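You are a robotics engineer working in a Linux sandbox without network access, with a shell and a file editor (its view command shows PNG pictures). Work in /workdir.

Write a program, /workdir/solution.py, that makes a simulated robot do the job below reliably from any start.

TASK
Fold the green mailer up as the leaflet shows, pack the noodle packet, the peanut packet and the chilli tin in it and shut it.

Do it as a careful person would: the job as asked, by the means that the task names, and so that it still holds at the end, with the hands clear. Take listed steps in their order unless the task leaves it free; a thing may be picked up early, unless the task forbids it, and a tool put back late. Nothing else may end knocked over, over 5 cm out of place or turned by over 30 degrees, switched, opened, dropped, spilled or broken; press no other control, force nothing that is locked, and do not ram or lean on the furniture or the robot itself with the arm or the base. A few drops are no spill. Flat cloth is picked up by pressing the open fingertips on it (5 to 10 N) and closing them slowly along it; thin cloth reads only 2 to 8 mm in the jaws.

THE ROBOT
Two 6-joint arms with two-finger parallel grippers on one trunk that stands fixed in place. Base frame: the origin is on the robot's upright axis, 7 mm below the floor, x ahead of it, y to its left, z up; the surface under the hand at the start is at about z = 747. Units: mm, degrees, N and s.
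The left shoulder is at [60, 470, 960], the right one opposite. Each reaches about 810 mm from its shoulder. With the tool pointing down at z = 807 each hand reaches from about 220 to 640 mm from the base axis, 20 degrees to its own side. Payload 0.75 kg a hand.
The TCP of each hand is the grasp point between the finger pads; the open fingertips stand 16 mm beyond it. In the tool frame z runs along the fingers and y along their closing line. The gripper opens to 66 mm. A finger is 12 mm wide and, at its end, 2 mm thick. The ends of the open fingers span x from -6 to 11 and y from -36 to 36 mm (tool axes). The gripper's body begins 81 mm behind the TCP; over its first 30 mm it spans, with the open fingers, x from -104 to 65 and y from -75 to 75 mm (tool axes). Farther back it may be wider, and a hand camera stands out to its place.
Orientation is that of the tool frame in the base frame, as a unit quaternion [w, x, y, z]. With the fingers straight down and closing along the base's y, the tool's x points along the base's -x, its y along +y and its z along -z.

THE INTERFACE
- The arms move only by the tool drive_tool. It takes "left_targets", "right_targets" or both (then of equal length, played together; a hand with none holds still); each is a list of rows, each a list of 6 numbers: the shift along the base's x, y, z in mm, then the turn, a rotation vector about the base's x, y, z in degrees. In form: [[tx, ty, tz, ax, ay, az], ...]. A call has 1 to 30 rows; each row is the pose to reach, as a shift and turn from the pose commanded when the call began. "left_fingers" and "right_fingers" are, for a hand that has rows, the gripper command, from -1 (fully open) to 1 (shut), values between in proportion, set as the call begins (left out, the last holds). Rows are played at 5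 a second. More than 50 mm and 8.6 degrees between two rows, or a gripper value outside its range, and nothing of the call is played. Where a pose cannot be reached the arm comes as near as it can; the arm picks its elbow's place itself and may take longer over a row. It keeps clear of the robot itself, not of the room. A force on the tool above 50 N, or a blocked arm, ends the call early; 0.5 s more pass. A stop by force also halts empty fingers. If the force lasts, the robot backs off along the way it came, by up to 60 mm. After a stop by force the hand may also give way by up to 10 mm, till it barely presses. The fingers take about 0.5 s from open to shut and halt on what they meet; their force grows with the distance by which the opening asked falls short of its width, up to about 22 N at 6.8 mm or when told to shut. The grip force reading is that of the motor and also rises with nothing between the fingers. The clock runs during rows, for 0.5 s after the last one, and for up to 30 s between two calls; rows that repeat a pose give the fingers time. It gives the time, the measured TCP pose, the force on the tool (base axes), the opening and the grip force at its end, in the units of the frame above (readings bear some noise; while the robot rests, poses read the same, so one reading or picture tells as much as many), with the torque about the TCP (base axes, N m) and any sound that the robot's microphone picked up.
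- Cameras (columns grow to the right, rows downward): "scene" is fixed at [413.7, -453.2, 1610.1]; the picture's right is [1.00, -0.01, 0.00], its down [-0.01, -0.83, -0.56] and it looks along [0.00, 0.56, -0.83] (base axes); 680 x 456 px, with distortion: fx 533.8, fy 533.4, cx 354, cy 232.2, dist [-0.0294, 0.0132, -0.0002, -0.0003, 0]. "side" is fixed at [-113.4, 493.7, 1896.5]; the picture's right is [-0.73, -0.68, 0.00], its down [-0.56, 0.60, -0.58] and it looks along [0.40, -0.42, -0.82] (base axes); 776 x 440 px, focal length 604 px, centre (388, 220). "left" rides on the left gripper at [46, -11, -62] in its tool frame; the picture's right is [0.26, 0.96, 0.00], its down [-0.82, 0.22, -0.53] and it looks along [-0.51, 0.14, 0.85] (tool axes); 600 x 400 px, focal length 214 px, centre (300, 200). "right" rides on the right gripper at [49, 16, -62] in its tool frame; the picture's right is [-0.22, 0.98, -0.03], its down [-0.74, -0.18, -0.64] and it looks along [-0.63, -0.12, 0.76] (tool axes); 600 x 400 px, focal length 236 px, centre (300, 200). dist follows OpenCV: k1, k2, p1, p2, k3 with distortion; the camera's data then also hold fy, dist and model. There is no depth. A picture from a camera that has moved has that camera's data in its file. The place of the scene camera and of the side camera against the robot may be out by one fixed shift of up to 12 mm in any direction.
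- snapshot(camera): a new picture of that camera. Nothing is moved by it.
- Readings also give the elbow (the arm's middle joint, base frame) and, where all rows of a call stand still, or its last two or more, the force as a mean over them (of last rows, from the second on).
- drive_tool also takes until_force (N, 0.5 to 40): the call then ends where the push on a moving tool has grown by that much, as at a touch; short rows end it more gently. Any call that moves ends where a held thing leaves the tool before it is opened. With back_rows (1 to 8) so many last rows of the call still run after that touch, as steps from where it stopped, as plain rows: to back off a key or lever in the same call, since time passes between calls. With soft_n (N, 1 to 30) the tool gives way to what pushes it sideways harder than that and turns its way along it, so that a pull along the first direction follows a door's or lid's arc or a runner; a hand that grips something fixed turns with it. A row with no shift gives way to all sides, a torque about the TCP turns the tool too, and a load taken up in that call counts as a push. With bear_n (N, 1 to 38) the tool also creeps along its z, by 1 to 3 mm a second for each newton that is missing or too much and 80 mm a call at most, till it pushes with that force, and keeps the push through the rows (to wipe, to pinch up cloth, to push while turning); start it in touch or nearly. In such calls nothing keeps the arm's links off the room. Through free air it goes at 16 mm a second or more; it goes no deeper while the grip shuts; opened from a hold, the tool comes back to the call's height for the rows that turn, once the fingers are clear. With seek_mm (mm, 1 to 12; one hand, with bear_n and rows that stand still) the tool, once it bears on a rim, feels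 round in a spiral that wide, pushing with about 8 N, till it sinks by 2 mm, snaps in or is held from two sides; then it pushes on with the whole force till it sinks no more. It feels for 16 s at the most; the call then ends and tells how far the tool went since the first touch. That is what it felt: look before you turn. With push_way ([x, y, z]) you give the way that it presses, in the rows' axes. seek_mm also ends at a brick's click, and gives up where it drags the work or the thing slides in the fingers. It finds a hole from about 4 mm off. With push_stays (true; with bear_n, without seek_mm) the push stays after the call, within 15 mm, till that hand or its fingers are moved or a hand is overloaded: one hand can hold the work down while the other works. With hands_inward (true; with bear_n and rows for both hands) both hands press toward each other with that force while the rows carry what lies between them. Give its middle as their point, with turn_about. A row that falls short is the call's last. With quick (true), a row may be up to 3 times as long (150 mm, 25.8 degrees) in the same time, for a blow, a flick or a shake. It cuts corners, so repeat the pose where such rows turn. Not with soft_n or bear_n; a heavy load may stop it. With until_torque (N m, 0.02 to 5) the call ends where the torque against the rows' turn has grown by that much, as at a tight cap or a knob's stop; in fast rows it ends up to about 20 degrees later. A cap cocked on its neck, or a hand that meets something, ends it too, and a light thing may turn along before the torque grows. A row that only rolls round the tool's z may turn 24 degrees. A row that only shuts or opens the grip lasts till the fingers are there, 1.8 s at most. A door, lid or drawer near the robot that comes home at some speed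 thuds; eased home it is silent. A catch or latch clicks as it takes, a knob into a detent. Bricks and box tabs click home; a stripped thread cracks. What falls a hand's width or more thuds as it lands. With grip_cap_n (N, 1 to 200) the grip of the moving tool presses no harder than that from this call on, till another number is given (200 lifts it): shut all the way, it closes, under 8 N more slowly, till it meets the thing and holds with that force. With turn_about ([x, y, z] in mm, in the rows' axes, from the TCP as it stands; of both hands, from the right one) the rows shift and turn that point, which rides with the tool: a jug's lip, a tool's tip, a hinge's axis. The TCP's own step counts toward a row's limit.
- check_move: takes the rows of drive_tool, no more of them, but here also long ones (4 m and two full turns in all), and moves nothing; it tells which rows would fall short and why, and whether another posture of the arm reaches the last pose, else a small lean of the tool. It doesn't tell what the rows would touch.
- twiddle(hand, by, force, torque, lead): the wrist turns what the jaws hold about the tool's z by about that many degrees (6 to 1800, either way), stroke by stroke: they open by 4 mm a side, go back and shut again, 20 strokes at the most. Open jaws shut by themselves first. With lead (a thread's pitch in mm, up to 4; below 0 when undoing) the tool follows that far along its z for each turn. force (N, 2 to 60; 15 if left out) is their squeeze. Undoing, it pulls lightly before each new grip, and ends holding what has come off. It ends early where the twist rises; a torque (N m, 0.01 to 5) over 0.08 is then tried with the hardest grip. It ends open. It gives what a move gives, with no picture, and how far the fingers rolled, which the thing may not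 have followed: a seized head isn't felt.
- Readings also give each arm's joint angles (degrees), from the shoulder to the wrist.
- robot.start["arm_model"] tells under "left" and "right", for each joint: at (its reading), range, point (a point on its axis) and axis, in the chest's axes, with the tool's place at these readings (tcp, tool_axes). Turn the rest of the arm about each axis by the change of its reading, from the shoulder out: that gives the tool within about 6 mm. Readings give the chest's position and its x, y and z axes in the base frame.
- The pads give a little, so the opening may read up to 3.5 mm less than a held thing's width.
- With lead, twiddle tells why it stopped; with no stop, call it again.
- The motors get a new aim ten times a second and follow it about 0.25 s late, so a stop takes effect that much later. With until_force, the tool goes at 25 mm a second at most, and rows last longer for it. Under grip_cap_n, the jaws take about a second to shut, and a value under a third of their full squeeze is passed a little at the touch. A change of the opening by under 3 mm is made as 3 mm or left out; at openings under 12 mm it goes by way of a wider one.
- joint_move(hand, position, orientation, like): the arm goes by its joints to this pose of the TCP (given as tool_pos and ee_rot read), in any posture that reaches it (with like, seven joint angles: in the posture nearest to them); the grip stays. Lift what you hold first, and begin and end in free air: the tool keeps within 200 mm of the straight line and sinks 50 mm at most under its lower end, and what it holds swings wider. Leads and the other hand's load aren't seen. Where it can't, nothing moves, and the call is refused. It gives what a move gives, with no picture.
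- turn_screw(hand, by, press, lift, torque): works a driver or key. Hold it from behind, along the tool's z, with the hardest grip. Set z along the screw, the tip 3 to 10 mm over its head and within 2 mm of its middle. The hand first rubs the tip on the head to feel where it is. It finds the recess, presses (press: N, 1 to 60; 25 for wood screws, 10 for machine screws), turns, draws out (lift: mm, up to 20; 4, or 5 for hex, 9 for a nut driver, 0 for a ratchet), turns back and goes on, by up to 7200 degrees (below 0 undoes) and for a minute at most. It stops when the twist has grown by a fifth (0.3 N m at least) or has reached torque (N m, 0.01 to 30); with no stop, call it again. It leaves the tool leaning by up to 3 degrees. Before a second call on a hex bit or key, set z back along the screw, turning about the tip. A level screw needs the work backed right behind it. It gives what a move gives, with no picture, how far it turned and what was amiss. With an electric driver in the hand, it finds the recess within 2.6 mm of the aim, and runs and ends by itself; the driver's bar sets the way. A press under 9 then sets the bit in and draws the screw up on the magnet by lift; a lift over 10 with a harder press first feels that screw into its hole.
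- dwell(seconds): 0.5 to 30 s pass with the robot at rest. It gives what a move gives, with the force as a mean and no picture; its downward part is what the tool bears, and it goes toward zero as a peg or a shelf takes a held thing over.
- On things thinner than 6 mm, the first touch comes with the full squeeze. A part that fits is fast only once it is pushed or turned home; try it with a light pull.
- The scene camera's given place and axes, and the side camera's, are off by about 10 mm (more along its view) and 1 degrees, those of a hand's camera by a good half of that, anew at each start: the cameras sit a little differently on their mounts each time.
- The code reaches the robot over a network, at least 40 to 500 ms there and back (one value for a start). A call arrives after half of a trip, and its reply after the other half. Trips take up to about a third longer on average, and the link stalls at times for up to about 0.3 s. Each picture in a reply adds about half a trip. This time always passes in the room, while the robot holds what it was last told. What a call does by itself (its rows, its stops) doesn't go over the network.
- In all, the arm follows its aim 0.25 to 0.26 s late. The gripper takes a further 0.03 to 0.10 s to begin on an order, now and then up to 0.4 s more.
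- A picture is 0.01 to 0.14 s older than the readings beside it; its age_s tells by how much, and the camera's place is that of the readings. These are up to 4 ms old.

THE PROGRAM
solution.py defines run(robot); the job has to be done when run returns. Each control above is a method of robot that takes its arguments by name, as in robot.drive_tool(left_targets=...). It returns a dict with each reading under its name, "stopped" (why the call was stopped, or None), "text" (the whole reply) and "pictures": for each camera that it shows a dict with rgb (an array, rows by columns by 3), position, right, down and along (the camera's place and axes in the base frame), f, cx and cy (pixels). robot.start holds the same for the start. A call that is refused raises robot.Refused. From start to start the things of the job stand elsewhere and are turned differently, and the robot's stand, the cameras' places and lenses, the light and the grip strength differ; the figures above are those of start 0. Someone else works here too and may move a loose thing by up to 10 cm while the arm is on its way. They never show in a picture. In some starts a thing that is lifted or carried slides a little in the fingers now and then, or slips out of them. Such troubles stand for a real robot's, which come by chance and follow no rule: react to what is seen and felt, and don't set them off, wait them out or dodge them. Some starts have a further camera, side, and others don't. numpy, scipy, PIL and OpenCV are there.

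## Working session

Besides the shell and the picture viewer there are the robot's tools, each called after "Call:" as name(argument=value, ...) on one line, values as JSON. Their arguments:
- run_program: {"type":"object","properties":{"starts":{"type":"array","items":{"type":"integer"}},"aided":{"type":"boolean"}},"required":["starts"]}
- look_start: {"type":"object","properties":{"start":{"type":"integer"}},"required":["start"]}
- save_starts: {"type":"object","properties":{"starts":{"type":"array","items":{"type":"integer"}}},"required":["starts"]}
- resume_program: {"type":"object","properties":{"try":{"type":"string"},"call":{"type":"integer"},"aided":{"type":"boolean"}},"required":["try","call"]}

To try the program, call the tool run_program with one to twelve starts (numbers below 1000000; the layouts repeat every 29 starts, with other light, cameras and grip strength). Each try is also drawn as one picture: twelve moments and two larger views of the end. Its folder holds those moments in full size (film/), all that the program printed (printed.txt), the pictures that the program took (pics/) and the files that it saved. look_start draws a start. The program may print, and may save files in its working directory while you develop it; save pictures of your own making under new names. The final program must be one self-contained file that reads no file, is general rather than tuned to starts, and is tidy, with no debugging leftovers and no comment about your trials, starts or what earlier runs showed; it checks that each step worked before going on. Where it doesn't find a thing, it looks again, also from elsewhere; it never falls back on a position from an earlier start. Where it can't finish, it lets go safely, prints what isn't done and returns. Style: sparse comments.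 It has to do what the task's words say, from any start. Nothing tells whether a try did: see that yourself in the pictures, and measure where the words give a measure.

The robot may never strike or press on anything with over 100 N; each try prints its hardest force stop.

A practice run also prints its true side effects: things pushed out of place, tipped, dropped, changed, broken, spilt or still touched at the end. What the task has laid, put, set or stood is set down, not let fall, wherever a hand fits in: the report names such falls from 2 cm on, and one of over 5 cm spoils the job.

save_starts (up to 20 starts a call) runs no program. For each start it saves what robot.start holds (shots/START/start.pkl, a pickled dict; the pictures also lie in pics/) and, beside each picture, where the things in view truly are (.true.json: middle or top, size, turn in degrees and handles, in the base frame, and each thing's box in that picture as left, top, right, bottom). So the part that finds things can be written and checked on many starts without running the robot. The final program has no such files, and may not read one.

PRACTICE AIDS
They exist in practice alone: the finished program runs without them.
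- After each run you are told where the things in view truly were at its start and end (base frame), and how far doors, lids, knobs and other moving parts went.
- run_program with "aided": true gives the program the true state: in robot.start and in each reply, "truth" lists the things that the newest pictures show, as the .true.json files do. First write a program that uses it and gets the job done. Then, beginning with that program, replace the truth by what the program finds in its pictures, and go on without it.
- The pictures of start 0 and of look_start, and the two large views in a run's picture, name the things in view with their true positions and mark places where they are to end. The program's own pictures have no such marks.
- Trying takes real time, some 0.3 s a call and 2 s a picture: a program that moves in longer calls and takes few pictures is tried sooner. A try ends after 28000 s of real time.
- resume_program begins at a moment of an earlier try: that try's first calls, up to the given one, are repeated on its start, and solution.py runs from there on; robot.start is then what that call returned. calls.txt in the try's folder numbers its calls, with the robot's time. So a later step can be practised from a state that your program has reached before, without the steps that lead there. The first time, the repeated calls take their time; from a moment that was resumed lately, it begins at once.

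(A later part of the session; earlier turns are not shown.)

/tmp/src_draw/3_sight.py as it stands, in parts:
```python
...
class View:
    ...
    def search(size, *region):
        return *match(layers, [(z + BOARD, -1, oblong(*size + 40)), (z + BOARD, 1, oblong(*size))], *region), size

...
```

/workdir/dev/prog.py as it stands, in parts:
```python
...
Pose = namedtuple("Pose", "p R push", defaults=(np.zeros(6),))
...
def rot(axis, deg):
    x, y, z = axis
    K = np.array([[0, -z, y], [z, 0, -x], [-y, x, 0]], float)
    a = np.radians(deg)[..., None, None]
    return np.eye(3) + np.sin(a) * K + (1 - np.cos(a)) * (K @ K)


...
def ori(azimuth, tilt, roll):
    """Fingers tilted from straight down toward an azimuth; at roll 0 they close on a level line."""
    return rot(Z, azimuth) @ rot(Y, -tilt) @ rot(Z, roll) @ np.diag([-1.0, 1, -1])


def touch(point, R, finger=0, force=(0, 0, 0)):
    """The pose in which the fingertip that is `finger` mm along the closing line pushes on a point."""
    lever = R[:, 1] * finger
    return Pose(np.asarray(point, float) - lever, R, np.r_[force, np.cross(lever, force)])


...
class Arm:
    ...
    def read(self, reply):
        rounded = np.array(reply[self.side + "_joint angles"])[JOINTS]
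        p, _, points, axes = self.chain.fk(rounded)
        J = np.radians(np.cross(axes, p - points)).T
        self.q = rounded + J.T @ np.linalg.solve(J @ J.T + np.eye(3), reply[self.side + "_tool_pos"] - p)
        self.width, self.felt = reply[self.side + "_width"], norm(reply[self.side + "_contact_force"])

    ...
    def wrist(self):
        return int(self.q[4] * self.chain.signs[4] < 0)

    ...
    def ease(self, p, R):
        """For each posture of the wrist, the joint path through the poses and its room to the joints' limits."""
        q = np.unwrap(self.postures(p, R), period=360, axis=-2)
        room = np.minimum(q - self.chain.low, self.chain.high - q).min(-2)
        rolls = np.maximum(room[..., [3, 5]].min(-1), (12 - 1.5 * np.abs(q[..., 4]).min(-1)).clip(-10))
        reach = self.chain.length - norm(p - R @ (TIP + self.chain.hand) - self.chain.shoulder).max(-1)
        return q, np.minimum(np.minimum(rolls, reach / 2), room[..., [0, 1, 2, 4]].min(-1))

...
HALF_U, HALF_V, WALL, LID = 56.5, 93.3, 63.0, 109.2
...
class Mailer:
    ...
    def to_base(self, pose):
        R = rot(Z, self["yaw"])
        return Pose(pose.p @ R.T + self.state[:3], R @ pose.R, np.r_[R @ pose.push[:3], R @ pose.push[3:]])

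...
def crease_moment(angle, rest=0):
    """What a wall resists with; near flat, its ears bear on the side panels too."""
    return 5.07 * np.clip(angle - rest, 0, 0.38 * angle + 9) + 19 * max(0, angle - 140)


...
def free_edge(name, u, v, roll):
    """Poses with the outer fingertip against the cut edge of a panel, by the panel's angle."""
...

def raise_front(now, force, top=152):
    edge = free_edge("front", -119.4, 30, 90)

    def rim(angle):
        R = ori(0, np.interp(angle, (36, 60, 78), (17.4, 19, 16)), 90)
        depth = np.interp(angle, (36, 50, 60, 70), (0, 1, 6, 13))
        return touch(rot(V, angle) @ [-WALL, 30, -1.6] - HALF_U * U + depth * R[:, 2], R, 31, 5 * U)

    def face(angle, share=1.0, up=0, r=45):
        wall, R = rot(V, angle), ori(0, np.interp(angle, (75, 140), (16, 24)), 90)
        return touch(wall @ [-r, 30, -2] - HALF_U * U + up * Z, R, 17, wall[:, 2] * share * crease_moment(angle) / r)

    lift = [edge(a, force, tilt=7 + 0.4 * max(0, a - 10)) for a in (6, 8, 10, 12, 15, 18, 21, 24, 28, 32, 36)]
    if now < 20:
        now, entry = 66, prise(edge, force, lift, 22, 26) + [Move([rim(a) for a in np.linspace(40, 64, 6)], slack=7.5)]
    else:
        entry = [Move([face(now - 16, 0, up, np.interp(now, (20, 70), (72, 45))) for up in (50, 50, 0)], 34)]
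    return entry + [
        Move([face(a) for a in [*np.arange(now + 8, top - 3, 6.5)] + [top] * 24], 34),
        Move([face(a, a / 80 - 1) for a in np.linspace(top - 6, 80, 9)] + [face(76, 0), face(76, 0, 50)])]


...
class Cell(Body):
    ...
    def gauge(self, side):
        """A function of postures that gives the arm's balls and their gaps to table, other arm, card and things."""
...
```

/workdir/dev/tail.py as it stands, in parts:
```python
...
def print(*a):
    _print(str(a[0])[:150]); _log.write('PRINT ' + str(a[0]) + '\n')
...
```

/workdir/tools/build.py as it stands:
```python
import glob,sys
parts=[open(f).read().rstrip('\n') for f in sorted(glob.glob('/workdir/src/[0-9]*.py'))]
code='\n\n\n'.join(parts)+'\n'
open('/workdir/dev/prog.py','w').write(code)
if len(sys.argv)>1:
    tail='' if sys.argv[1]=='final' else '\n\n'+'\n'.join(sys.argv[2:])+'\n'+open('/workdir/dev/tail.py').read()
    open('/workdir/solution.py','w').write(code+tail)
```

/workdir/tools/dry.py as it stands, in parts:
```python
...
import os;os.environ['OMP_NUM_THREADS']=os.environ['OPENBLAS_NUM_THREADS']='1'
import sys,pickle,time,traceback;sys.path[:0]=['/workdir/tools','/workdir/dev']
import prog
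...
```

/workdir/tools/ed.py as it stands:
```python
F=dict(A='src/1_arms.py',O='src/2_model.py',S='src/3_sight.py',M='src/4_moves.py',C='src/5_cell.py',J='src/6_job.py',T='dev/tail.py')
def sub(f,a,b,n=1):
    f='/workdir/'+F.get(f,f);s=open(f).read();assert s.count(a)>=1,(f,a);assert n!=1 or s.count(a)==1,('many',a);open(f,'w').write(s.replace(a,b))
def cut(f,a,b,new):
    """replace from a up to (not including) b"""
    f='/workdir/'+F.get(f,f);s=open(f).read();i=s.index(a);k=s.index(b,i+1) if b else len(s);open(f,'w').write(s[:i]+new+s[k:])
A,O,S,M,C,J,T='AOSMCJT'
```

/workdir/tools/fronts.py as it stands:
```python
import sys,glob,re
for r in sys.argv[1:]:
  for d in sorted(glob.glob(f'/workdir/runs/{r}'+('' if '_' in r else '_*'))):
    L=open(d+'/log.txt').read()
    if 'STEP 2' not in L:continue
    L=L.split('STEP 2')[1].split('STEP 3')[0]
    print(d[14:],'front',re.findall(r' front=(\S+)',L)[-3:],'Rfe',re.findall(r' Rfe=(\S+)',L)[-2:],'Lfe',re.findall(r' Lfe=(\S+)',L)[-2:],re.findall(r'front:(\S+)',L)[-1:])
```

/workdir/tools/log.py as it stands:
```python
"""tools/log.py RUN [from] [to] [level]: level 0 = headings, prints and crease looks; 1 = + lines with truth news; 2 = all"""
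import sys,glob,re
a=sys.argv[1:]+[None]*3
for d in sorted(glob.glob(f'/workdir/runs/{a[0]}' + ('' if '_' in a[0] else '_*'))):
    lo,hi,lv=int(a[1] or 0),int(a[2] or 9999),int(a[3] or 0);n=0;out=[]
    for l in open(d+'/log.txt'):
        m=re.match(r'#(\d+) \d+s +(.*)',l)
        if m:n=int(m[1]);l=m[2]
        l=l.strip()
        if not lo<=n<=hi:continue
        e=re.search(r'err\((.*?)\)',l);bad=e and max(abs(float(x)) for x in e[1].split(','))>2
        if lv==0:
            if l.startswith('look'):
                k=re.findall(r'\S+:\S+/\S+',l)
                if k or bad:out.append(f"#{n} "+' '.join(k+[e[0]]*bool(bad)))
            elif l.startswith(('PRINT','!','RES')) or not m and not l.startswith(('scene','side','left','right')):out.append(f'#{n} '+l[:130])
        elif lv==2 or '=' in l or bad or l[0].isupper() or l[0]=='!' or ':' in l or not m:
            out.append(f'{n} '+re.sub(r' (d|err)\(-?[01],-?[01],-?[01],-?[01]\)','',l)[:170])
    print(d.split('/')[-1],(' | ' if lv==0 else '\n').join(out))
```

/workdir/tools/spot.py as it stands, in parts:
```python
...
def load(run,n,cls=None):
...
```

```bash
cd /workdir && cat src/3_sight.py
```

```text
# ---------------------------------------------------------------- sight

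def sample(image, px):
    px = np.atleast_3d(px.T).T.astype(np.float32) if px.ndim < 3 else px.astype(np.float32)
    out = cv2.remap(image, px[..., 0], px[..., 1], cv2.INTER_LINEAR, borderMode=cv2.BORDER_CONSTANT)
    return out[0] if len(out) == 1 else out


def climb(score, x, steps, halvings):
    """Raises a score by steps along each coordinate."""
    best = score(x)
    moves = np.diag(steps)[np.flatnonzero(steps)].astype(float)
    for _ in range(halvings):
        before = -np.inf
        while best > before:
            before = best
            for move in np.vstack([moves, -moves]):
                tried = score(x + move)
                if tried > best:
                    best, x = tried, x + move
        moves /= 2
    return x


def breed(cost, x, spread, rng):
    """Lowers a cost, which takes many points at once, by scattering ever closer round the best ones."""
    best, costs = x[None], cost(x[None])
    for count, share in ((300, 1), (200, 0.4), (150, 0.16), (100, 0.06)):
        new = rng.choice(best, count) + rng.normal(size=(count, len(x))) * spread * share
        best, costs = np.vstack([best, new]), np.r_[costs, cost(new)]
        best, costs = best[np.argsort(costs)[:6]], np.sort(costs)[:6]
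    return best[0]


class Camera:
    """A camera's corrections: the joint offsets of its arm, the shift and turn on its mount, and its colour cast."""

    def __init__(self, arm=None):
        self.arm = arm
        self.fix = np.zeros(12)
        self.white = self.cast = None
        self.spread = np.array([2, 2, 2, 4, 2, 4, 6, 6, 6, 0.7, 0.7, 0.7] if arm else [1] * 6 + [10, 10, 20, 1, 1, 1])
        self.jitter = np.repeat([0.5, 0.1] if arm else [0.3, 0.02], 3)
        if arm:
            arm.offset = self.fix[:6]


class View:
    """A picture, with a map that is 1 on green, -1 on other lit things and near 0 on the dark robot."""

    def __init__(self, camera, data):
        self.camera = camera
        self.q = camera.arm and camera.arm.q
        axes = np.transpose([data["right"], data["down"], data["along"]])
        self.given = np.array(data["position"], float), Rotation.from_matrix(axes).as_matrix()
        self.f = np.array([data["f"], data.get("fy", data["f"])], float)
        self.centre = np.array([data["cx"], data["cy"]], float) - 0.5
        self.dist = data.get("dist")
        self.rgb = cv2.GaussianBlur(np.asarray(data["rgb"], np.float32), (0, 0), 0.7)
        self.size = np.array(self.rgb.shape[1::-1])
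        pale, logs = np.percentile(self.rgb[::3, ::3].min(2), 90), np.log(self.rgb + 6)
        self.light = self.rgb.max(2) / np.float32(max(140, pale))
        chroma = logs[..., [1]] - logs[..., [0, 2]]
        if camera.white is None:
            camera.white = camera.cast = np.median(chroma[self.rgb.min(2) >= 0.85 * pale], 0)
        grey = (self.light > 0.65) & (self.rgb.max(2) < 250) & (np.abs(chroma - camera.white).max(2) < 0.18)
        if grey.mean() > 0.03:
            camera.cast = np.median(chroma[grey][::7], 0)
        self.chroma = (chroma - camera.cast).astype(np.float32)
        green = np.clip(np.minimum(self.chroma[..., 0], 3 * self.chroma[..., 1]) / 0.12 - 1.5, -1, 1)
        self.lit = np.clip((self.light - 0.42) / 0.15, 0, 1)
        self.green = np.where(green > 0, green, green * self.lit)
        self.place()

    def place(self):
        """Applies the camera's corrections, and notes how each of them moves it."""
        (p, R), arm, fix = self.given, self.camera.arm, self.camera.fix
        joints = np.zeros((6, 6))
        if arm:
            p0, R0 = arm.chain.fk(self.q)[:2]
            p1, R1, points, axes = arm.chain.fk(self.q + arm.offset)
            p, R, joints = p1 + R1 @ R0.T @ (p - p0), R1 @ R0.T @ R, twist(axes, points)
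        self.p, self.R = p + R @ fix[6:9], R @ expm(fix[9:])
        self.twists = np.vstack([joints, slide(R.T), twist(R.T, self.p)])

    def project(self, points):
        local = (points - self.p) @ self.R
        xy = local[..., :2] / np.maximum(local[..., 2:], 5.0)
        if self.dist is not None:
            k1, k2, p1, p2, k3 = self.dist
            r2 = np.minimum(np.sum(xy * xy, -1, keepdims=True), 2.0)
            xy = xy * (1 + r2 * (k1 + r2 * (k2 + r2 * k3)) + 2 * xy.clip(-2, 2) @ [[p2], [p1]]) + r2 * [p2, p1]
        return np.clip(xy * self.f + self.centre, -4000, 4000)

    def hide(self, middles, radii):
        """Discounts what is not green where balls of the robot cover the picture."""
        depth = (middles - self.p) @ self.R[:, 2]
        for px, size in zip(self.project(middles[depth > 60]), (radii * self.f[0] / depth)[depth > 60]):
            cv2.circle(self.lit, px.astype(int).tolist(), int(size), 0, -1)
        self.green = np.where(self.green > 0, self.green, self.green * (self.lit > 0))

    def mask(self, R, t):
        px = np.round(8 * self.project(turned(R[EDGE_PANEL], EDGE_POINT) + t[EDGE_PANEL])).astype(np.int32)
        mask = np.zeros(self.green.shape, np.uint8)
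        for outline in np.split(px, np.flatnonzero(np.diff(EDGE_PANEL)) + 1):
            cv2.fillPoly(mask, [outline], 1, shift=3)
        return mask

    def cover(self, R, t):
        """The green less the other area, in square cm, that the panels cover."""
        mask = self.mask(R, t)
        return cv2.mean(self.green, mask)[0] * cv2.countNonZero(mask) * ((self.p[2] - t[0, 2]) / self.f[0] / 8) ** 2

    def agreement(self, R, t):
        """How many edge samples of the silhouette lie where green ends, and how many clearly do not."""
        _, points, px, normal = self.outline(R, t)
        if len(px) < 2:
            return 0, 0
        gap = normal * np.maximum(2.5, 4 * self.f[0] / norm(points - self.p))[:, None]
        inside, outside = sample(self.green, px - gap), sample(self.green, px + gap)
        return np.sum((inside > 0.5) & (outside < -0.5)), np.sum((inside < -0.5) | (outside > 0.5))

    def outline(self, R, t):
        """The edge samples on the mailer's silhouette: their panels, places, pixels and outward normals."""
        R_, t_ = R[EDGE_PANEL], t[EDGE_PANEL]
        points = turned(R_, EDGE_POINT) + t_
        px = self.project(points)
        along, out, up = (self.project(points + turned(R_, way)) - px for way in (EDGE_ALONG, EDGE_OUT, Z))
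        normal = unit(along[:, ::-1] * [1, -1])
        normal *= np.sign(np.sum(normal * out, 1, keepdims=True))
        points = points + R_[:, :, 2] * np.sign(np.sum(normal * up, 1, keepdims=True)) * CARD / 2
        px, depth, mask = self.project(points), (points - self.p) @ self.R[:, 2:], self.mask(R, t)
        seen = (depth[:, 0] > 25) & (px > 5).all(1) & (px < self.size - 6).all(1)
        for gap in (2.0, np.maximum(4.5, 5 * self.f[0] / np.maximum(depth, 25))):
            seen &= sample(mask, px + normal * gap) == 0
        return EDGE_PANEL[seen], points[seen], px[seen], normal[seen]

    def edges(self, R, t, reach):
        """Where green ends near the silhouette: the panels, the offsets, and the offsets' change with a twist."""
        panels, points, px, normal = self.outline(R, t)
        if len(px) < 2:
            return panels[:0], np.zeros(0), np.zeros((0, 6))
        s = np.arange(-reach - 4, reach + 4.1, 0.5)
        line = px[:, None] + normal[:, None] * s[:, None]
        green, shade = sample(self.green, line), sample(self.rgb, line) @ [0.5, 0.2, 0.3]
        step, rise = (np.roll(shade, -k, 1) - np.roll(shade, k, 1) for k in (1, 6))
        good = (np.roll(green, 6, 1) > 0) & (np.roll(green, -6, 1) < -0.3) & (rise > 0.12 * shade)
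        good &= (step >= np.roll(step, 1, 1)) & (step > np.roll(step, -1, 1)) & (step > 0.15 * rise)
        good[:, :8] = good[:, -8:] = False
        i = np.flatnonzero(good.any(1))
        k = np.where(good, np.abs(s), np.inf)[i].argmin(1)
        a, b, c = (step[i, k + j] for j in (-1, 0, 1))
        slope = np.sum((self.project(points[i, None] + np.eye(3)) - px[i, None]) * normal[i, None], 2)
        return panels[i], s[k] + 0.25 * (a - c) / (a - 2 * b + c), np.c_[np.cross(points[i], slope), slope]


def fit(views, mailer, spread, reaches, cameras=()):
    """Moves the mailer, and the given cameras, onto the edges in the views.

    Returns how many edges agree in each view, and the doubt left in the mailer's state.
    """
    n = len(STATE)
    prior = np.diag(1 / (np.concatenate([spread] + [camera.spread for camera in cameras]) ** 2 + 1e-6))
    moved = np.concatenate([np.zeros(n)] + [camera.fix for camera in cameras])
    for reach in reaches:
        frames, twists, rows = mailer.frames(), mailer.twists(), []
        for view in views:
            view.place()
            panels, offsets, slopes = view.edges(*frames, reach)
            own = -slopes @ view.twists.T
            J = np.hstack([slopes @ twists.T * MOVED_BY[panels]] + [own * (c is view.camera) for c in cameras])
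            rows.append((J, own[:, 6:] * view.camera.jitter, offsets, offsets.copy()))
        scale = max(0.5, reach / 5)
        for _ in range(4):
            H, g, shakes = prior.copy(), -prior @ moved, []
            for J, shake, offsets, rest in rows:
                w = 1 / (scale ** 2 + rest ** 2) / 4
                shakes.append(np.linalg.solve(shake.T * w @ shake + np.eye(6), shake.T * w))
                steady = (J - shake @ (shakes[-1] @ J)).T * w
                H, g = H + steady @ J, g + steady @ offsets
            step = np.linalg.solve(H, g)
            for (J, shake, offsets, rest), solver in zip(rows, shakes):
                rest[:] = offsets - J @ step
                rest -= shake @ (solver @ rest)
        moved += step
        mailer.state += step[:n]
        for camera, part in zip(cameras, step[n:].reshape(-1, 12)):
            camera.fix += part
    for view in views:
        view.place()
    return np.array([np.sum(np.abs(row[3]) < 1.2) for row in rows]), np.sqrt(np.diag(np.linalg.inv(H)))


def locate(views, mailer, creases, rng=None):
    """The mailer as the views show it, the share of its outline that agrees, and the doubt in its place.

    The named creases may have any angle. With a random generator the search reaches far.
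    """
    named = [STATE.index(name) for name in creases]
    springy = ["lid"] if mailer["right top"] > 10 else [k for k in ("front", "back") if mailer[k] > 10 > mailer["left top"]]
    springy += [k for k in ("left front ear", "right front ear") if mailer["front"] > 60 and mailer[k] < 10]
    walls = [STATE.index(name) for name in springy]
    steps, price = np.zeros((2, len(STATE)))
    steps[STATE.index("lid")] = mailer["back"] > 10
    for keys, step, cost in (([0, 1], 48, 0.06), (3, 16, 0.2), (walls, 12, 0.5), (named, 24, 0.04)):
        steps[keys], price[keys] = step, cost

    def score(state):
        frames = Mailer(state).frames()
        return sum(view.cover(*frames) for view in views) - np.abs(state - mailer.state) @ price

    state = mailer.state
    if rng:
        state = breed(lambda states: [-score(s) for s in states], state, Mailer([70, 70, 0, 15]).state, rng)
    state = climb(score, climb(score, state, Mailer(steps[:4]).state, 4), steps, 4)
    for k in named:
        other = max((np.r_[state[:k], angle, state[k + 1:]] for angle in range(-75, 121, 15)), key=score)
        if score(other) > score(state) + 3:
            state = climb(score, other, steps, 4)
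    seen = Mailer(state)
    if score(state) < score(np.r_[mailer.state[:4], state[4:]]) + 5 * len(views):
        seen.state[:4] = mailer.state[:4]
    spread = np.r_[5, 5, 0.3, 3, np.where((np.abs(state) < 3) & (steps == 0), 0.7, 2.5)[4:]]
    spread[walls + named] = 8
    doubt = fit(views, seen, spread, (8, 5, 3, 3))[1]
    good, bad = np.sum([view.agreement(*seen.frames()) for view in views], 0)
    seen.state = np.where(steps > 0, seen.state, mailer.state)
    return seen, good / (good + bad + 10), np.max(doubt[[0, 1, 3]] / [1, 1, 0.6])


def level_grid(low, high, cell):
    return np.stack(np.meshgrid(*(np.arange(a, b, cell) for a, b in zip(low, high))), -1)


def stamp(parts, yaw, cell):
    """A picture of (weight, outline) parts, turned about its middle."""
    half = int(max(norm(outline).max() for _, outline in parts) / cell) + 3
    image = np.zeros((2 * half + 1, 2 * half + 1), np.float32)
    for weight, outline in parts:
        corners = outline @ rot(Z, yaw)[:2, :2].T / cell + half
        cv2.fillPoly(image, [np.round(8 * corners).astype(np.int32)], weight, shift=3)
    return image


def match(layers, shapes, yaws, low, high, cell):
    """Finds where level shapes (height, weight, outline) best cover the (view, map) layers: x, y, yaw and score."""
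    grid = level_grid(low, high, cell)
    maps = {z: np.mean([sample(layer, view.project(np.insert(grid, 2, z, 2))) for view, layer in layers], 0)
            for z in {shape[0] for shape in shapes}}
    best = (0, 0, 0, -np.inf)
    for yaw in yaws:
        kernels = {z: stamp([shape[1:] for shape in shapes if shape[0] == z], yaw, cell) for z in maps}
        score = sum(cv2.filter2D(maps[z], -1, kernels[z], borderType=cv2.BORDER_CONSTANT) for z in maps)
        score /= sum(kernel.clip(0).sum() for kernel in kernels.values())
        if score.max() > best[3]:
            best = (*grid.reshape(-1, 2)[score.argmax()], yaw, score.max())
    return best


def oblong(length, width):
    return np.array([(1, 1), (-1, 1), (-1, -1), (1, -1)]) * [length / 2, width / 2]


def find_blank(views, z):
    shapes = [(z, 1, panel.outline[:, :2]) for panel in PANELS.values()]
    x, y, yaw, score = match([(v, v.green) for v in views], shapes, range(-180, 180, 6), (0, -700), (1000, 700), 8.0)
    return Mailer([x, y, z, yaw]) if score > 0.3 else None


def find_leaflet(views, z):
    """Finds the stand by its dark green drawings, given as bars (up its face, to the left, width, weight)."""
    bars = [(up, *bar) for up in (26, 48, 68) for bar in ((-60, 280, -1.5), (-122, 104, 1), (5, 90, 1))]
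    bars += [(68, 135, 70, 1), (215, 135, 95, 1), (2, -60, 260, -0.7), (92, -60, 260, -0.7)]
    shapes = [(z + up * cos(LEAFLET_LEAN), weight, oblong(10, width) + (up * sin(LEAFLET_LEAN), left))
              for up, left, width, weight in bars]
    layers = [(view, view.green.clip(0)) for view in views]
    x, y, yaw, score = match(layers, shapes, range(-30, 31, 2), (300, -700), (1100, 500), 5.0)
    R = rot(Z, yaw) @ rot(Y, LEAFLET_LEAN)
    return Block([x, y, z] + R @ [60, 0, 150], R, np.array([60, 205, 155])) if score * len(views) > 0.5 else None


def wood(view):
    warm = np.minimum(-view.chroma[..., 0] / 0.05, (view.chroma[..., 1] - view.chroma[..., 0]) / 0.14)
    return np.clip(warm - 1.2, -0.5, 1) * view.lit


def find_board(views, z):
    layers, size = [(view, wood(view)) for view in views], np.array([300, 140])
    shapes = [(z + BOARD, -1, oblong(*size + 40)), (z + BOARD, 1, oblong(*size))]
    *at, yaw, score = match(layers, shapes, range(-90, 90, 4), (0, -700), (1000, 700), 6.0)
    region = yaw + np.arange(-3, 4, 1.5), np.subtract(at, 220), np.add(at, 220), 3.0
    fits = {size: match(layers, [(z + BOARD, 1, oblong(*size))], *region) for size in product(range(280, 330, 12), (132, 140, 148))}
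    size = max(fits, key=lambda size: fits[size][3] * np.prod(size))
    return Block(np.r_[fits[size][:2], z], rot(Z, fits[size][2]), np.r_[size, 2 * BOARD] / 2) if score > 0.25 else None


Good = namedtuple("Good", "name outline yaws tint")
PEANUTS = Good("peanut packet", oblong(66, 44), range(0, 180, 4), lambda r, b: np.minimum(b - 0.35, b + r) / 0.3)
TIN = Good("chilli tin", 24 * rot(Z, np.arange(0, 360, 10))[:, :2, 0], [0], lambda r, b: (-r - 0.35 * b - 0.25) / 0.1)
NOODLES = Good("noodle packet", oblong(96, 42), range(0, 180, 3), lambda r, b: (0.2 - np.hypot(0.7 * r, b)) / 0.08)


def contours(image):
    """Edges as complex numbers, whose angle is twice that of their normal."""
    down, right = np.gradient(np.atleast_3d(cv2.GaussianBlur(image, (0, 0), 0.6)), axis=(0, 1))
    return np.sum((right + 1j * down) ** 2, 2)


def find_good(view, good, tops, cell):
    """Finds a good by its outline, colour and print among a grid of places for its top; also gives the score."""
    px = view.project(tops)
    edges, lit = contours(sample(np.log(view.rgb + 20), px)), sample(view.lit * (view.green < 0), px)
    edges *= cv2.erode(lit, np.ones((3, 3))) / (np.abs(edges) + 0.001)
    face = (good.tint(*sample(view.chroma, px).T).T.clip(-1, 1) + 1) * lit * (0.3 + 0.3 * np.abs(edges))
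    best = (None, -np.inf)
    for yaw, outline in product(good.yaws, good.outline * np.reshape([0.94, 1, 1.06], (3, 1, 1))):
        shape = stamp([(1, outline)], yaw, cell)
        rim = contours(shape).conj()
        score = fftconvolve(edges, rim / np.abs(rim).sum(), "same").real * (0.5 + cv2.filter2D(face, -1, shape / shape.sum()))
        if score.max() > best[1]:
            top = tops.reshape(-1, 3)[score.argmax()]
            best = Block(top - THICK / 2 * Z, rot(Z, yaw), np.r_[outline.max(0) + cell / 2, THICK / 2]), score.max()
    return best
```

```bash
cd /workdir && for f in runs/167_*/log.txt runs/164_*/log.txt runs/160_*/log.txt; do echo -n "$f: "; sed -n '/STEP 8/,$p' $f | grep -o 'lid:[-0-9]*/[-0-9]*' | tr '\n' ' '; echo; done
```

```text
runs/167_start108/log.txt: lid:86/81 
runs/167_start119/log.txt: lid:86/91 
runs/167_start120/log.txt: lid:84/91 
runs/167_start121/log.txt: lid:82/91 
runs/167_start124/log.txt: lid:84/84 
runs/167_start129/log.txt: lid:87/91 
runs/167_start132/log.txt: lid:85/91 
runs/167_start134/log.txt: lid:85/91 
runs/167_start138/log.txt: lid:87/91 
runs/167_start139/log.txt: 
runs/167_start144/log.txt: lid:1/2 lid:77/77 
runs/167_start95/log.txt: lid:82/91 
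runs/164_start100/log.txt: lid:87/91 
runs/164_start105/log.txt: lid:88/91 
runs/164_start108/log.txt: 
runs/164_start109/log.txt: lid:81/91 
runs/164_start110/log.txt: lid:87/91 
runs/164_start115/log.txt: lid:88/91 
runs/164_start89/log.txt: lid:83/91 
runs/164_start90/log.txt: lid:86/91 
runs/164_start91/log.txt: 
runs/164_start92/log.txt: 
runs/164_start95/log.txt: lid:92/91 
runs/164_start96/log.txt: lid:87/91 
runs/160_start2/log.txt: 
runs/160_start25/log.txt: lid:87/91 
runs/160_start37/log.txt: lid:88/91 
runs/160_start42/log.txt: 
runs/160_start45/log.txt: lid:88/91 
runs/160_start52/log.txt: 
runs/160_start57/log.txt: lid:88/91 
runs/160_start58/log.txt: lid:81/91 
runs/160_start59/log.txt: lid:82/92 
runs/160_start61/log.txt: 
runs/160_start65/log.txt: lid:82/91 
runs/160_start68/log.txt: lid:84/91 
```

```bash
cd /workdir && python3 tools/log.py 167_start139 149 260 2 | cut -c1-150
```

```text
167_start139 149 look (336,-198,735,-3) back:78/78
149 STEP 2 raising the front wall
149 CREASE front
149 PLACE (404,-211,735,13)
154 go5 r(63,-165,106) e(0,0,0) L(0,0,-1) w66
155 r(77,-68,103) e(-1,2,-0) L(-2,-3,2) w66
156 r(77,-69,103) e(-1,1,-0) L(0,-1,1) w38
157 r(76,-69,101) e(-1,0,-2) L(0,0,1) w11 Rwing=16
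158 l(-18,143,7) e(1,-2,1) L(-2,4,-2) w63 Rwing=7
159 l(-19,152,34) e(0,-1,-1) L(-2,4,0) w63
161 look (335,-199,735,-3)
161 PLACE (404,-203,735,10)
163 r(76,-70,100) e(-1,0,0) L(2,1,-0) w2 M=398,-206,736,11,0
165 look (401,-205,735,11) d(-3,-2,0,1)
167 go2 l(16,114,33) e(-2,0,2) L(3,-8,-2) w63
168 l(19,114,7) e(1,0,2) L(-1,2,-1) w40
169 l(19,114,6) e(0,1,-1) L(0,-1,-13) w40
170 l(20,113,6) e(1,-1,0) L(-1,3,-28) w40 F37
171 r(78,-70,100) e(-1,0,0) L(1,0,-1) w2
172 r(80,-160,143) e(-1,-1,-0) L(1,0,-1) w28 Rwing=17
174 look (401,-206,735,11)
177 go3 r(-90,29,44) e(0,-1,-0) L(-2,-1,1) w28
178 r(-93,29,3) e(-2,-1,-1) L(2,1,-5) w66
179 r(-91,28,5) e(-2,-2,-2) L(6,2,-2) w53 M=400,-207,736,11,0 front=3
180 r(-91,30,3) e(0,0,-1) L(-2,-2,1) w66 front=1
181 r(-91,28,2) e(-2,-2,-2) L(4,0,-2) w48 M=403,-206,736,12,0
182 r(-70,29,51) e(8,-1,4) L(3,2,-1) w22 M=406,-205,736,13,0
182 PRINT folding the front: the fingers lost their hold
183 r(-83,30,104) e(0,2,-0) L(2,1,-2) w52
184 l(22,114,6) e(0,0,-0) L(-3,9,-24) w40 F45
185 go1 r(-219,7,274) e(0,-1,-0) L(0,1,1) w52
188 look (409,-206,735,13) d(8,1,0,2) front:0/0
189 go1 r(-91,30,44) e(-1,0,-0) L(-3,-2,3) w52
190 r(-90,27,3) e(0,-3,-1) L(-2,0,0) w66
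191 r(-90,26,2) e(-1,-4,-2) L(3,1,-5) w58
192 r(-66,27,53) e(12,-3,6) L(0,0,1) w22 M=417,-202,736,17,0
192 PRINT folding the front: the fingers lost their hold
193 r(-81,26,105) e(-1,-1,-1) L(-4,-2,5) w52
194 l(22,113,6) e(0,-1,-0) L(0,1,-27) w39 F44
196 go2 r(-275,-13,309) e(0,-2,-1) L(-1,1,4) w52
199 look (421,-203,735,17) d(11,2,0,4) front:1/1
201 go2 r(-92,29,43) e(-1,-1,-1) L(3,2,-5) w52
202 r(-91,28,3) e(-1,-2,-1) L(-2,0,-3) w66
203 r(-92,27,2) e(-3,-3,-2) L(5,2,-6) w52 M=419,-204,736,17,0
204 r(-67,27,53) e(11,-3,7) L(1,0,2) w24 M=432,-199,736,23,0 back=76
204 PRINT folding the front: the fingers lost their hold
205 r(-79,26,108) e(1,-1,1) L(4,3,-5) w54
206 l(20,109,6) e(0,-2,0) L(-1,5,-24) w40 F45 M=433,-201,736,23,0
207 go1 r(-230,13,278) e(0,1,1) L(1,0,1) w54
210 look (436,-201,735,23) d(15,3,0,7) front:0/0
211 go1 r(-92,30,43) e(-1,0,-1) L(1,0,1) w54
212 r(-92,28,3) e(-1,-2,-1) L(-3,0,-1) w66
213 r(-92,28,5) e(-3,-2,-2) L(8,2,-4) w51 front=3
214 r(-92,29,3) e(-1,-1,-1) L(-1,0,-3) w66 M=436,-202,736,24,0 front=1
215 r(-91,28,2) e(-2,-2,-2) L(4,1,-5) w51
216 r(-70,29,53) e(8,-1,6) L(0,0,-0) w23 M=439,-200,736,25,0
216 PRINT folding the front: the fingers lost their hold
217 r(-84,27,106) e(-1,-1,-0) L(-1,0,4) w53
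218 l(19,107,6) e(0,-1,-0) L(-1,9,-23) w40 F43
219 go1 r(-240,13,307) e(0,-1,-0) L(-2,0,2) w53
222 look (443,-201,735,25) d(7,0,0,2) front:0/0
223 go1 r(-91,30,43) e(-1,0,-1) L(-2,-1,2) w53
224 r(-91,29,3) e(-1,-1,-1) L(-1,0,-3) w66
225 r(-91,29,2) e(-2,-1,-2) L(4,1,-5) w59 M=439,-202,736,25,0
226 r(-65,28,55) e(13,-2,8) L(-1,0,3) w22 M=443,-202,736,28,0 back=72
226 PRINT folding the front: the fingers lost their hold
227 r(-80,27,106) e(-1,-2,-2) L(-2,0,6) w52
228 l(13,107,6) e(0,0,0) L(-1,7,-25) w40 F42
229 go1 r(-199,92,287) e(1,-1,2) L(-4,-2,3) w52
232 look (446,-202,735,29) d(4,-1,0,3) front:0/0
233 go1 r(-91,30,43) e(-1,0,-1) L(2,1,-4) w52
234 r(-92,28,3) e(-1,-2,-1) L(0,1,-2) w66
235 r(-91,28,2) e(-3,-2,-2) L(7,1,-7) w56
236 r(-67,30,55) e(11,0,8) L(0,0,-0) w24 M=447,-202,736,31,0 back=70 Lbe=-4
236 PRINT folding the front: the fingers lost their hold
237 r(-81,29,109) e(-1,-1,1) L(0,0,2) w54
238 l(14,105,6) e(0,-1,-0) L(0,-4,-23) w40
239 go1 r(-202,122,281) e(0,0,2) L(4,3,-3) w54
242 look (451,-203,735,31) d(4,-1,0,3) front:0/0
243 go1 r(-92,29,43) e(-1,-1,-1) L(-1,0,2) w54
244 r(-92,29,3) e(-1,-1,-1) L(-1,0,-1) w66
245 r(-91,28,5) e(-3,-2,-2) L(10,2,-6) w52 M=449,-203,736,32,0 front=3
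246 r(-91,30,3) e(-1,0,-1) L(0,0,-2) w66 front=1
247 r(-90,29,2) e(-1,-1,-2) L(5,1,-7) w54
248 r(-70,30,53) e(8,0,6) L(2,0,-1) w23 M=452,-203,736,32,0
248 PRINT folding the front: the fingers lost their hold
249 r(-84,30,106) e(-1,0,1) L(-4,-1,3) w53
250 l(18,105,6) e(0,0,-0) L(0,4,-24) w40 F40
251 go1 r(-206,117,284) e(-1,-1,-0) L(1,1,-0) w53
254 look (455,-203,735,32) d(4,0,0,1) front:0/0
255 go1 r(-91,30,44) e(0,0,-0) L(-3,-1,4) w53
256 r(-92,29,3) e(-1,-1,-1) L(-3,0,-0) w66
257 r(-92,29,2) e(-3,-1,-2) L(7,0,-7) w54
258 r(-67,30,56) e(11,0,9) L(2,0,-1) w22 M=455,-202,736,32,0
258 PRINT folding the front: the fingers lost their hold
259 r(-80,30,108) e(0,1,0) L(1,0,-1) w52
260 l(17,106,6) e(0,-1,0) L(0,1,-22) w40
```

```bash
cd /workdir && cat > /tmp/e1.py <<'EOF'
import sys;sys.path[:0]=['/workdir/tools']
from ed import *
cut(M,'def raise_front(','    lift = [edge(a, force, tilt=7','''def raise_front(now, force, top=152, v=66, aside=18):
    """Works near the holding hand, about which the blank would turn, and leans away from it."""
    edge = free_edge("front", -119.4, v, 90)

    def rim(angle):
        R = ori(0, np.interp(angle, (36, 60, 78), (17.4, 19, 16)), 90)
        depth = np.interp(angle, (36, 50, 60, 70), (0, 1, 6, 13))
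        return touch(rot(V, angle) @ [-WALL, v, -1.6] - HALF_U * U + depth * R[:, 2], R, 31, 5 * U)

    def face(angle, share=1.0, up=0, r=45):
        wall, R = rot(V, angle), rot(U, np.interp(angle, (75, 140), (0, aside))) @ ori(0, np.interp(angle, (75, 140), (16, 24)), 90)
        return touch(wall @ [-r, v, -2] - HALF_U * U + up * Z, R, 17, wall[:, 2] * share * crease_moment(angle) / r)

''')
EOF
python3 /tmp/e1.py && python3 tools/build.py && cat > /tmp/g.py <<'EOF'
import sys;sys.path[:0]=['/workdir/tools']
from spot import *
import re
for run in ('167_start139','167_start120','167_start138','167_start144','167_start95','167_start108'):
    L=open(f'/workdir/runs/{run}/log.txt').read().split('STEP 2')[1]
    n=int(re.search(r'#(\d+) \d+s +go\d r\(-9\d,\d\d,4\d',L)[1])
    j=load(run,n)
    print(run,n,j.mailer.state[:4])
    for v,aside in ((30,0),(66,0),(66,12),(66,18),(66,24),(72,24)):
        mv=raise_front(0,8,v=v,aside=aside);arm=j.arms['right'];out=[]
        g=j.gauge('right')
        for m in mv[1:]:
            P=Pose(np.array([p.p for p in m.poses]),np.array([p.R for p in m.poses]))
            q,room=arm.ease(*j.mailer.to_base(P)[:2]);w=arm.wrist()
            gap=g(q[w],60 if m.width in (22,None) and m is not mv[-1] else 34)[1]
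            out.append('%3.0f/%3.0f/%3.0f'%(gap[...,1].min(),room[w],gap[...,3:].min()))
        print('  ',v,aside,' | '.join(out))
EOF
python3 /tmp/g.py
```

```text
167_start139 177 [ 401.4 -206.2  735.2   10.7]
   30 0  36/ 43/ 33 |  36/ 43/ 32 |  50/ 51/ 36 |  22/ 43/ 58 |  25/ 43/ 59
   66 0  25/ 41/ 27 |  25/ 41/ 26 |  22/ 48/ 30 |   2/ 40/ 52 |   2/ 41/ 53
   66 12  25/ 41/ 27 |  25/ 41/ 26 |  22/ 48/ 30 |  18/ 42/ 52 |  18/ 43/ 53
   66 18  25/ 41/ 27 |  25/ 41/ 26 |  22/ 48/ 30 |  18/ 43/ 52 |  18/ 44/ 53
   66 24  25/ 41/ 27 |  25/ 41/ 26 |  22/ 48/ 30 |  18/ 21/ 52 |  18/ 24/ 53
   72 24  25/ 40/ 26 |  25/ 40/ 25 |  18/ 47/ 29 |  14/ 24/ 51 |  14/ 28/ 52
167_start120 170 [ 375.9 -238.2  743.5    7.4]
   30 0  38/ 48/  9 |  38/ 47/  9 |  50/ 47/ 22 |  23/ 48/ 40 |  26/ 49/ 41
   66 0  26/ 45/  5 |  26/ 45/  5 |  22/ 53/ 20 |   2/ 45/ 37 |   2/ 46/ 38
   66 12  26/ 45/  5 |  26/ 45/  5 |  22/ 53/ 20 |  17/ 48/ 37 |  17/ 49/ 38
   66 18  26/ 45/  5 |  26/ 45/  5 |  22/ 53/ 20 |  18/ 48/ 37 |  18/ 49/ 38
   66 24  26/ 45/  5 |  26/ 45/  5 |  22/ 53/ 20 |  18/ 12/ 37 |  18/ 11/ 38
   72 24  26/ 45/  4 |  26/ 45/  4 |  19/ 52/ 19 |  14/ 12/ 36 |  14/ 10/ 37
167_start138 155 [ 384.  -198.3  731.4    3.7]
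   30 0  35/ 42/ 19 |  35/ 42/ 17 |  48/ 49/ 21 |  21/ 41/ 43 |  24/ 42/ 44
   66 0  24/ 38/ 16 |  24/ 38/ 15 |  20/ 45/ 19 |  -0/ 38/ 41 |  -0/ 39/ 42
   66 12  24/ 38/ 16 |  24/ 38/ 15 |  20/ 45/ 19 |  15/ 41/ 41 |  15/ 42/ 42
   66 18  24/ 38/ 16 |  24/ 38/ 15 |  20/ 45/ 19 |  16/ 42/ 41 |  16/ 43/ 42
   66 24  24/ 38/ 16 |  24/ 38/ 15 |  20/ 45/ 19 |  16/ 12/ 41 |  16/ 12/ 42
   72 24  24/ 38/ 16 |  24/ 38/ 15 |  17/ 44/ 19 |  12/ 19/ 41 |  12/ 29/ 42
167_start144 190 [ 456.9 -193.9  747.1   10.2]
   30 0  37/ 40/ 89 |  37/ 40/ 89 |  48/ 46/ 92 |  22/ 38/115 |  25/ 39/116
   66 0  26/ 37/ 83 |  26/ 37/ 83 |  21/ 43/ 86 |  -1/ 36/108 |  -1/ 36/110
   66 12  26/ 37/ 83 |  26/ 37/ 83 |  21/ 43/ 86 |  16/ 38/108 |  16/ 39/110
   66 18  26/ 37/ 83 |  26/ 37/ 83 |  21/ 43/ 86 |  17/ 39/108 |  17/ 40/110
   66 24  26/ 37/ 83 |  26/ 37/ 83 |  21/ 43/ 86 |  17/ 39/108 |  17/ 40/110
   72 24  26/ 37/ 82 |  26/ 37/ 82 |  18/ 43/ 85 |  13/ 39/107 |  13/ 40/109
167_start95 231 [ 449.8 -258.6  745.3   15.6]
   30 0  35/ 46/ 82 |  35/ 46/ 81 |  49/ 51/ 84 |  20/ 45/106 |  22/ 46/108
   66 0  23/ 44/ 72 |  23/ 44/ 72 |  20/ 52/ 75 |   2/ 43/ 97 |   2/ 44/ 98
   66 12  23/ 44/ 72 |  23/ 44/ 72 |  20/ 52/ 75 |  16/ 45/ 97 |  16/ 46/ 99
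   66 18  23/ 44/ 72 |  23/ 44/ 72 |  20/ 52/ 75 |  17/ 45/ 97 |  16/ 45/ 99
   66 24  23/ 44/ 72 |  23/ 44/ 72 |  20/ 52/ 75 |  17/ 38/ 97 |  16/ 39/ 99
   72 24  23/ 44/ 70 |  23/ 44/ 70 |  16/ 51/ 73 |  12/ 39/ 96 |  12/ 40/ 97
167_start108 177 [ 420.2 -194.2  730.    10.5]
   30 0  33/ 40/ 52 |  33/ 40/ 49 |  46/ 47/ 51 |  19/ 39/ 75 |  21/ 40/ 76
   66 0  22/ 37/ 46 |  22/ 37/ 43 |  18/ 44/ 45 |  -1/ 36/ 68 |  -1/ 37/ 70
   66 12  22/ 37/ 46 |  22/ 37/ 43 |  18/ 44/ 45 |  13/ 39/ 68 |  13/ 40/ 70
   66 18  22/ 37/ 46 |  22/ 37/ 43 |  18/ 44/ 45 |  14/ 40/ 68 |  14/ 41/ 70
   66 24  22/ 37/ 46 |  22/ 37/ 43 |  18/ 44/ 45 |  14/ 38/ 68 |  14/ 41/ 70
   72 24  22/ 37/ 45 |  22/ 37/ 42 |  14/ 44/ 44 |  10/ 39/ 67 |   9/ 40/ 69
```

```bash
cd /workdir && python3 tools/log.py 167_start120 167 190 2 | cut -c1-130; python3 tools/log.py 167_start138 152 175 2 | cut -c1-130; python3 tools/log.py 167_start144 187 215 2 | cut -c1-130; python3 tools/fronts.py 167 164 160 | cut -c1-200
```

```text
167_start120 167 look (376,-238,743,7)
170 go3 r(-91,30,44) e(-1,0,-0) L(2,2,-5) w28
171 r(-92,28,4) e(-2,-2,-0) L(-1,-1,-4) w66
172 r(-92,28,5) e(-3,-2,-2) L(8,4,-4) w52 front=3
173 r(-93,29,4) e(-3,-1,-0) L(1,0,-4) w66
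174 r(-91,29,3) e(-2,-1,-1) L(4,0,-3) w54 front=0
175 r(-80,28,44) e(-2,-2,-2) L(8,2,1) w54 front=35
176 r(-68,29,58) e(-14,-1,1) L(31,15,-24) w52 F42 front=53
176 PRINT folding the front: the right hand was held off its way
177 r(-81,31,111) e(1,3,-0) L(-6,-6,5) w66 front=24
178 l(20,114,5) e(0,0,-0) L(-1,3,-24) w40 F43
179 go1 r(-146,-64,233) e(0,1,1) L(1,0,-1) w66
182 look (377,-239,743,8) front:23/24
182 PLACE (390,-190,743,42)
184 go2 r(65,-164,107) e(-1,1,1) L(1,0,-1) w66
185 r(78,-67,102) e(1,3,-1) L(-2,-2,3) w61
186 r(77,-69,104) e(-1,1,1) L(-1,0,-1) w37
187 r(76,-69,102) e(-1,1,-2) L(-1,-1,2) w4
188 l(20,114,6) e(0,0,1) L(0,-1,-2) w40 lid=-0
189 l(19,124,32) e(0,0,-2) L(-3,8,6) w40
167_start138 152 look (384,-198,731,4) err(1,-2,0,1)
155 go3 r(-91,30,44) e(0,0,-0) L(0,0,3) w28
156 r(-91,28,3) e(0,-2,-1) L(-1,-1,-4) w66
157 r(-91,28,5) e(-3,-2,-2) L(6,2,-2) w55 front=3
158 r(-92,29,3) e(-1,-1,-1) L(-3,-3,3) w66
159 r(-90,28,2) e(-1,-2,-2) L(2,-2,-1) w58 front=0
160 r(-80,28,45) e(-2,-2,-2) L(8,3,2) w56 front=36
161 r(-66,28,59) e(-12,-2,2) L(26,17,-24) w54 F37 front=55
161 PRINT folding the front: the right hand was held off its way
162 r(-79,28,113) e(1,0,1) L(1,2,-1) w66 front=24
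163 l(18,113,5) e(0,0,-0) L(0,-1,-26) w40 F41
164 go1 r(-139,-49,255) e(1,0,0) L(-1,-1,-1) w66
166 look (384,-198,731,4) err(0,-2,0,1) front:24/24
166 PLACE (420,-195,731,14)
169 go3 r(63,-165,107) e(0,0,2) L(1,0,-3) w66
170 r(70,-69,106) e(-1,1,2) L(0,0,1) w56
171 r(73,-69,106) e(2,1,2) L(0,0,-1) w11
172 r(73,-69,105) e(0,0,-0) L(0,0,-1) w2
173 l(18,112,6) e(0,0,1) L(1,-2,0) w40
174 l(19,124,32) e(1,1,-2) L(-3,5,2) w40
167_start144 187 look (457,-194,747,10) d(-2,1,0,-0)
190 go3 r(-91,31,44) e(0,1,0) L(0,0,-1) w28
191 r(-92,29,4) e(-1,-1,-0) L(1,1,-4) w66
192 r(-91,29,5) e(-2,-1,-2) L(7,3,-3) w55 front=2
193 r(-90,29,4) e(0,-1,-0) L(0,0,-3) w66
194 r(-89,29,3) e(0,-1,-1) L(4,1,-6) w59
195 r(-80,29,45) e(-2,-1,-2) L(10,3,-4) w54 front=36
196 r(-57,29,61) e(-3,-1,4) L(18,7,-15) w54 M=461,-194,747,11,0 front=58
198 r(-18,7,6) e(-16,-23,-23) L(19,9,-13) w36 M=535,-155,747,33,0 back=73 front=0 Lbe=-4 noodle=477,150,762,-137,0 peanut=568,138,
198 PRINT folding the front: the right hand was held off its way
199 r(-34,7,59) e(2,0,1) L(1,1,-0) w66 front=10
200 l(61,126,5) e(0,-4,-0) L(-1,3,-26) w38 F43 M=529,-162,747,29,0
201 go1 r(-145,-67,220) e(1,0,0) L(0,0,-0) w66 small =560,150,749,-78,0
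203 look (533,-158,747,30) d(76,36,0,20) front:9/10 back:67/72
203 PLACE (523,-154,747,38)
204 l(16,104,6) e(0,-1,1) L(-2,10,4) w40
205 l(18,113,32) e(0,0,-2) L(0,0,1) w40 M=531,-162,747,28,0
207 go2 l(92,165,100) e(-3,0,2) L(-2,7,0) w40
209 look (534,-158,747,28) d(2,0,0,-2) back:69/72
210 l(93,70,102) e(-2,0,4) L(-1,3,-0) w44
211 l(95,69,101) e(0,-1,3) L(2,-8,-1) w2 back=71
212 l(96,69,101) e(2,0,-0) L(-1,3,0) w2
214 look (535,-157,747,28) back:68/71
214 PLACE (451,-175,747,20)
167_start108 front ['73', '145', '83'] Rfe ['-13', '-1'] Lfe ['-33', '-15'] ['126/83']
167_start119 front ['74', '148', '85'] Rfe ['-23', '-8'] Lfe ['-33', '-14'] ['86/85']
167_start120 front ['18', '156', '90'] Rfe ['-54', '-25'] Lfe ['-54', '-25'] ['92/90']
167_start121 front ['72', '155', '90'] Rfe ['-53', '-27'] Lfe ['-53', '-27'] ['90/90']
167_start124 front ['77', '142', '82'] Rfe ['-9', '-1'] Lfe ['-20', '-7'] ['165/82']
167_start129 front ['85', '150', '86'] Rfe ['-34', '-14'] Lfe ['-35', '-15'] ['135/86']
167_start132 front ['74', '154', '88'] Rfe ['-50', '-24'] Lfe ['-50', '-25'] ['89/88']
167_start134 front ['75', '154', '88'] Rfe ['-49', '-22'] Lfe ['-49', '-22'] ['89/88']
167_start138 front ['24', '155', '89'] Rfe ['-53', '-24'] Lfe ['-53', '-24'] ['87/89']
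167_start139 front ['1', '3', '1'] Rfe [] Lfe [] ['0/0']
167_start144 front ['82', '150', '86'] Rfe ['-29', '-11'] Lfe ['-37', '-17'] ['88/86']
167_start95 front ['81', '156', '90'] Rfe ['-55', '-27'] Lfe ['-55', '-27'] ['94/90']
164_start100 front ['28', '154', '88'] Rfe ['-48', '-22'] Lfe ['-48', '-22'] ['81/88']
164_start105 front ['76', '156', '89'] Rfe ['-56', '-26'] Lfe ['-56', '-26'] ['92/89']
164_start109 front ['21', '151', '88'] Rfe ['-35', '-15'] Lfe ['-42', '-20'] ['96/88']
164_start110 front ['79', '156', '89'] Rfe ['-56', '-26'] Lfe ['-56', '-26'] ['91/89']
164_start115 front ['38', '155', '90'] Rfe ['-54', '-26'] Lfe ['-54', '-26'] ['88/90']
164_start89 front ['78', '157', '90'] Rfe ['-58', '-28'] Lfe ['-58', '-28'] ['108/90']
164_start90 front ['89', '151', '90'] Rfe ['-34', '-15'] Lfe ['-37', '-18'] ['81/90']
164_start92 front ['93', '156', '93'] Rfe ['-57', '-30'] Lfe ['-57', '-30'] ['74/93']
164_start95 front ['86', '156', '90'] Rfe ['-58', '-29'] Lfe ['-58', '-29'] ['91/90']
164_start96 front ['87', '150', '89'] Rfe ['-29', '-13'] Lfe ['-29', '-13'] ['80/89']
160_start2 front ['77', '161', '93'] Rfe ['-72', '-39'] Lfe ['-72', '-39'] ['94/93']
160_start25 front ['74', '161', '93'] Rfe ['-73', '-39'] Lfe ['-73', '-39'] ['95/93']
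160_start37 front ['77', '161', '94'] Rfe ['-71', '-38'] Lfe ['-71', '-38'] ['96/94']
160_start45 front ['82', '157', '90'] Rfe ['-57', '-27'] Lfe ['-57', '-28'] ['91/90']
160_start52 front ['83', '150', '87'] Rfe ['-30', '-12'] Lfe ['-32', '-14'] ['75/87']
160_start57 front ['75', '153', '88'] Rfe ['-40', '-18'] Lfe ['-44', '-22'] ['89/88']
160_start58 front ['75', '149', '86'] Rfe ['-25', '-9'] Lfe ['-36', '-17'] ['89/86']
160_start59 front ['73', '161', '92'] Rfe ['-72', '-37'] Lfe ['-72', '-37'] ['93/92']
160_start65 front ['76', '161', '93'] Rfe ['-72', '-38'] Lfe ['-72', '-38'] ['91/93']
160_start68 front ['74', '158', '90'] Rfe [] Lfe ['-60', '-30'] ['88/90']
```

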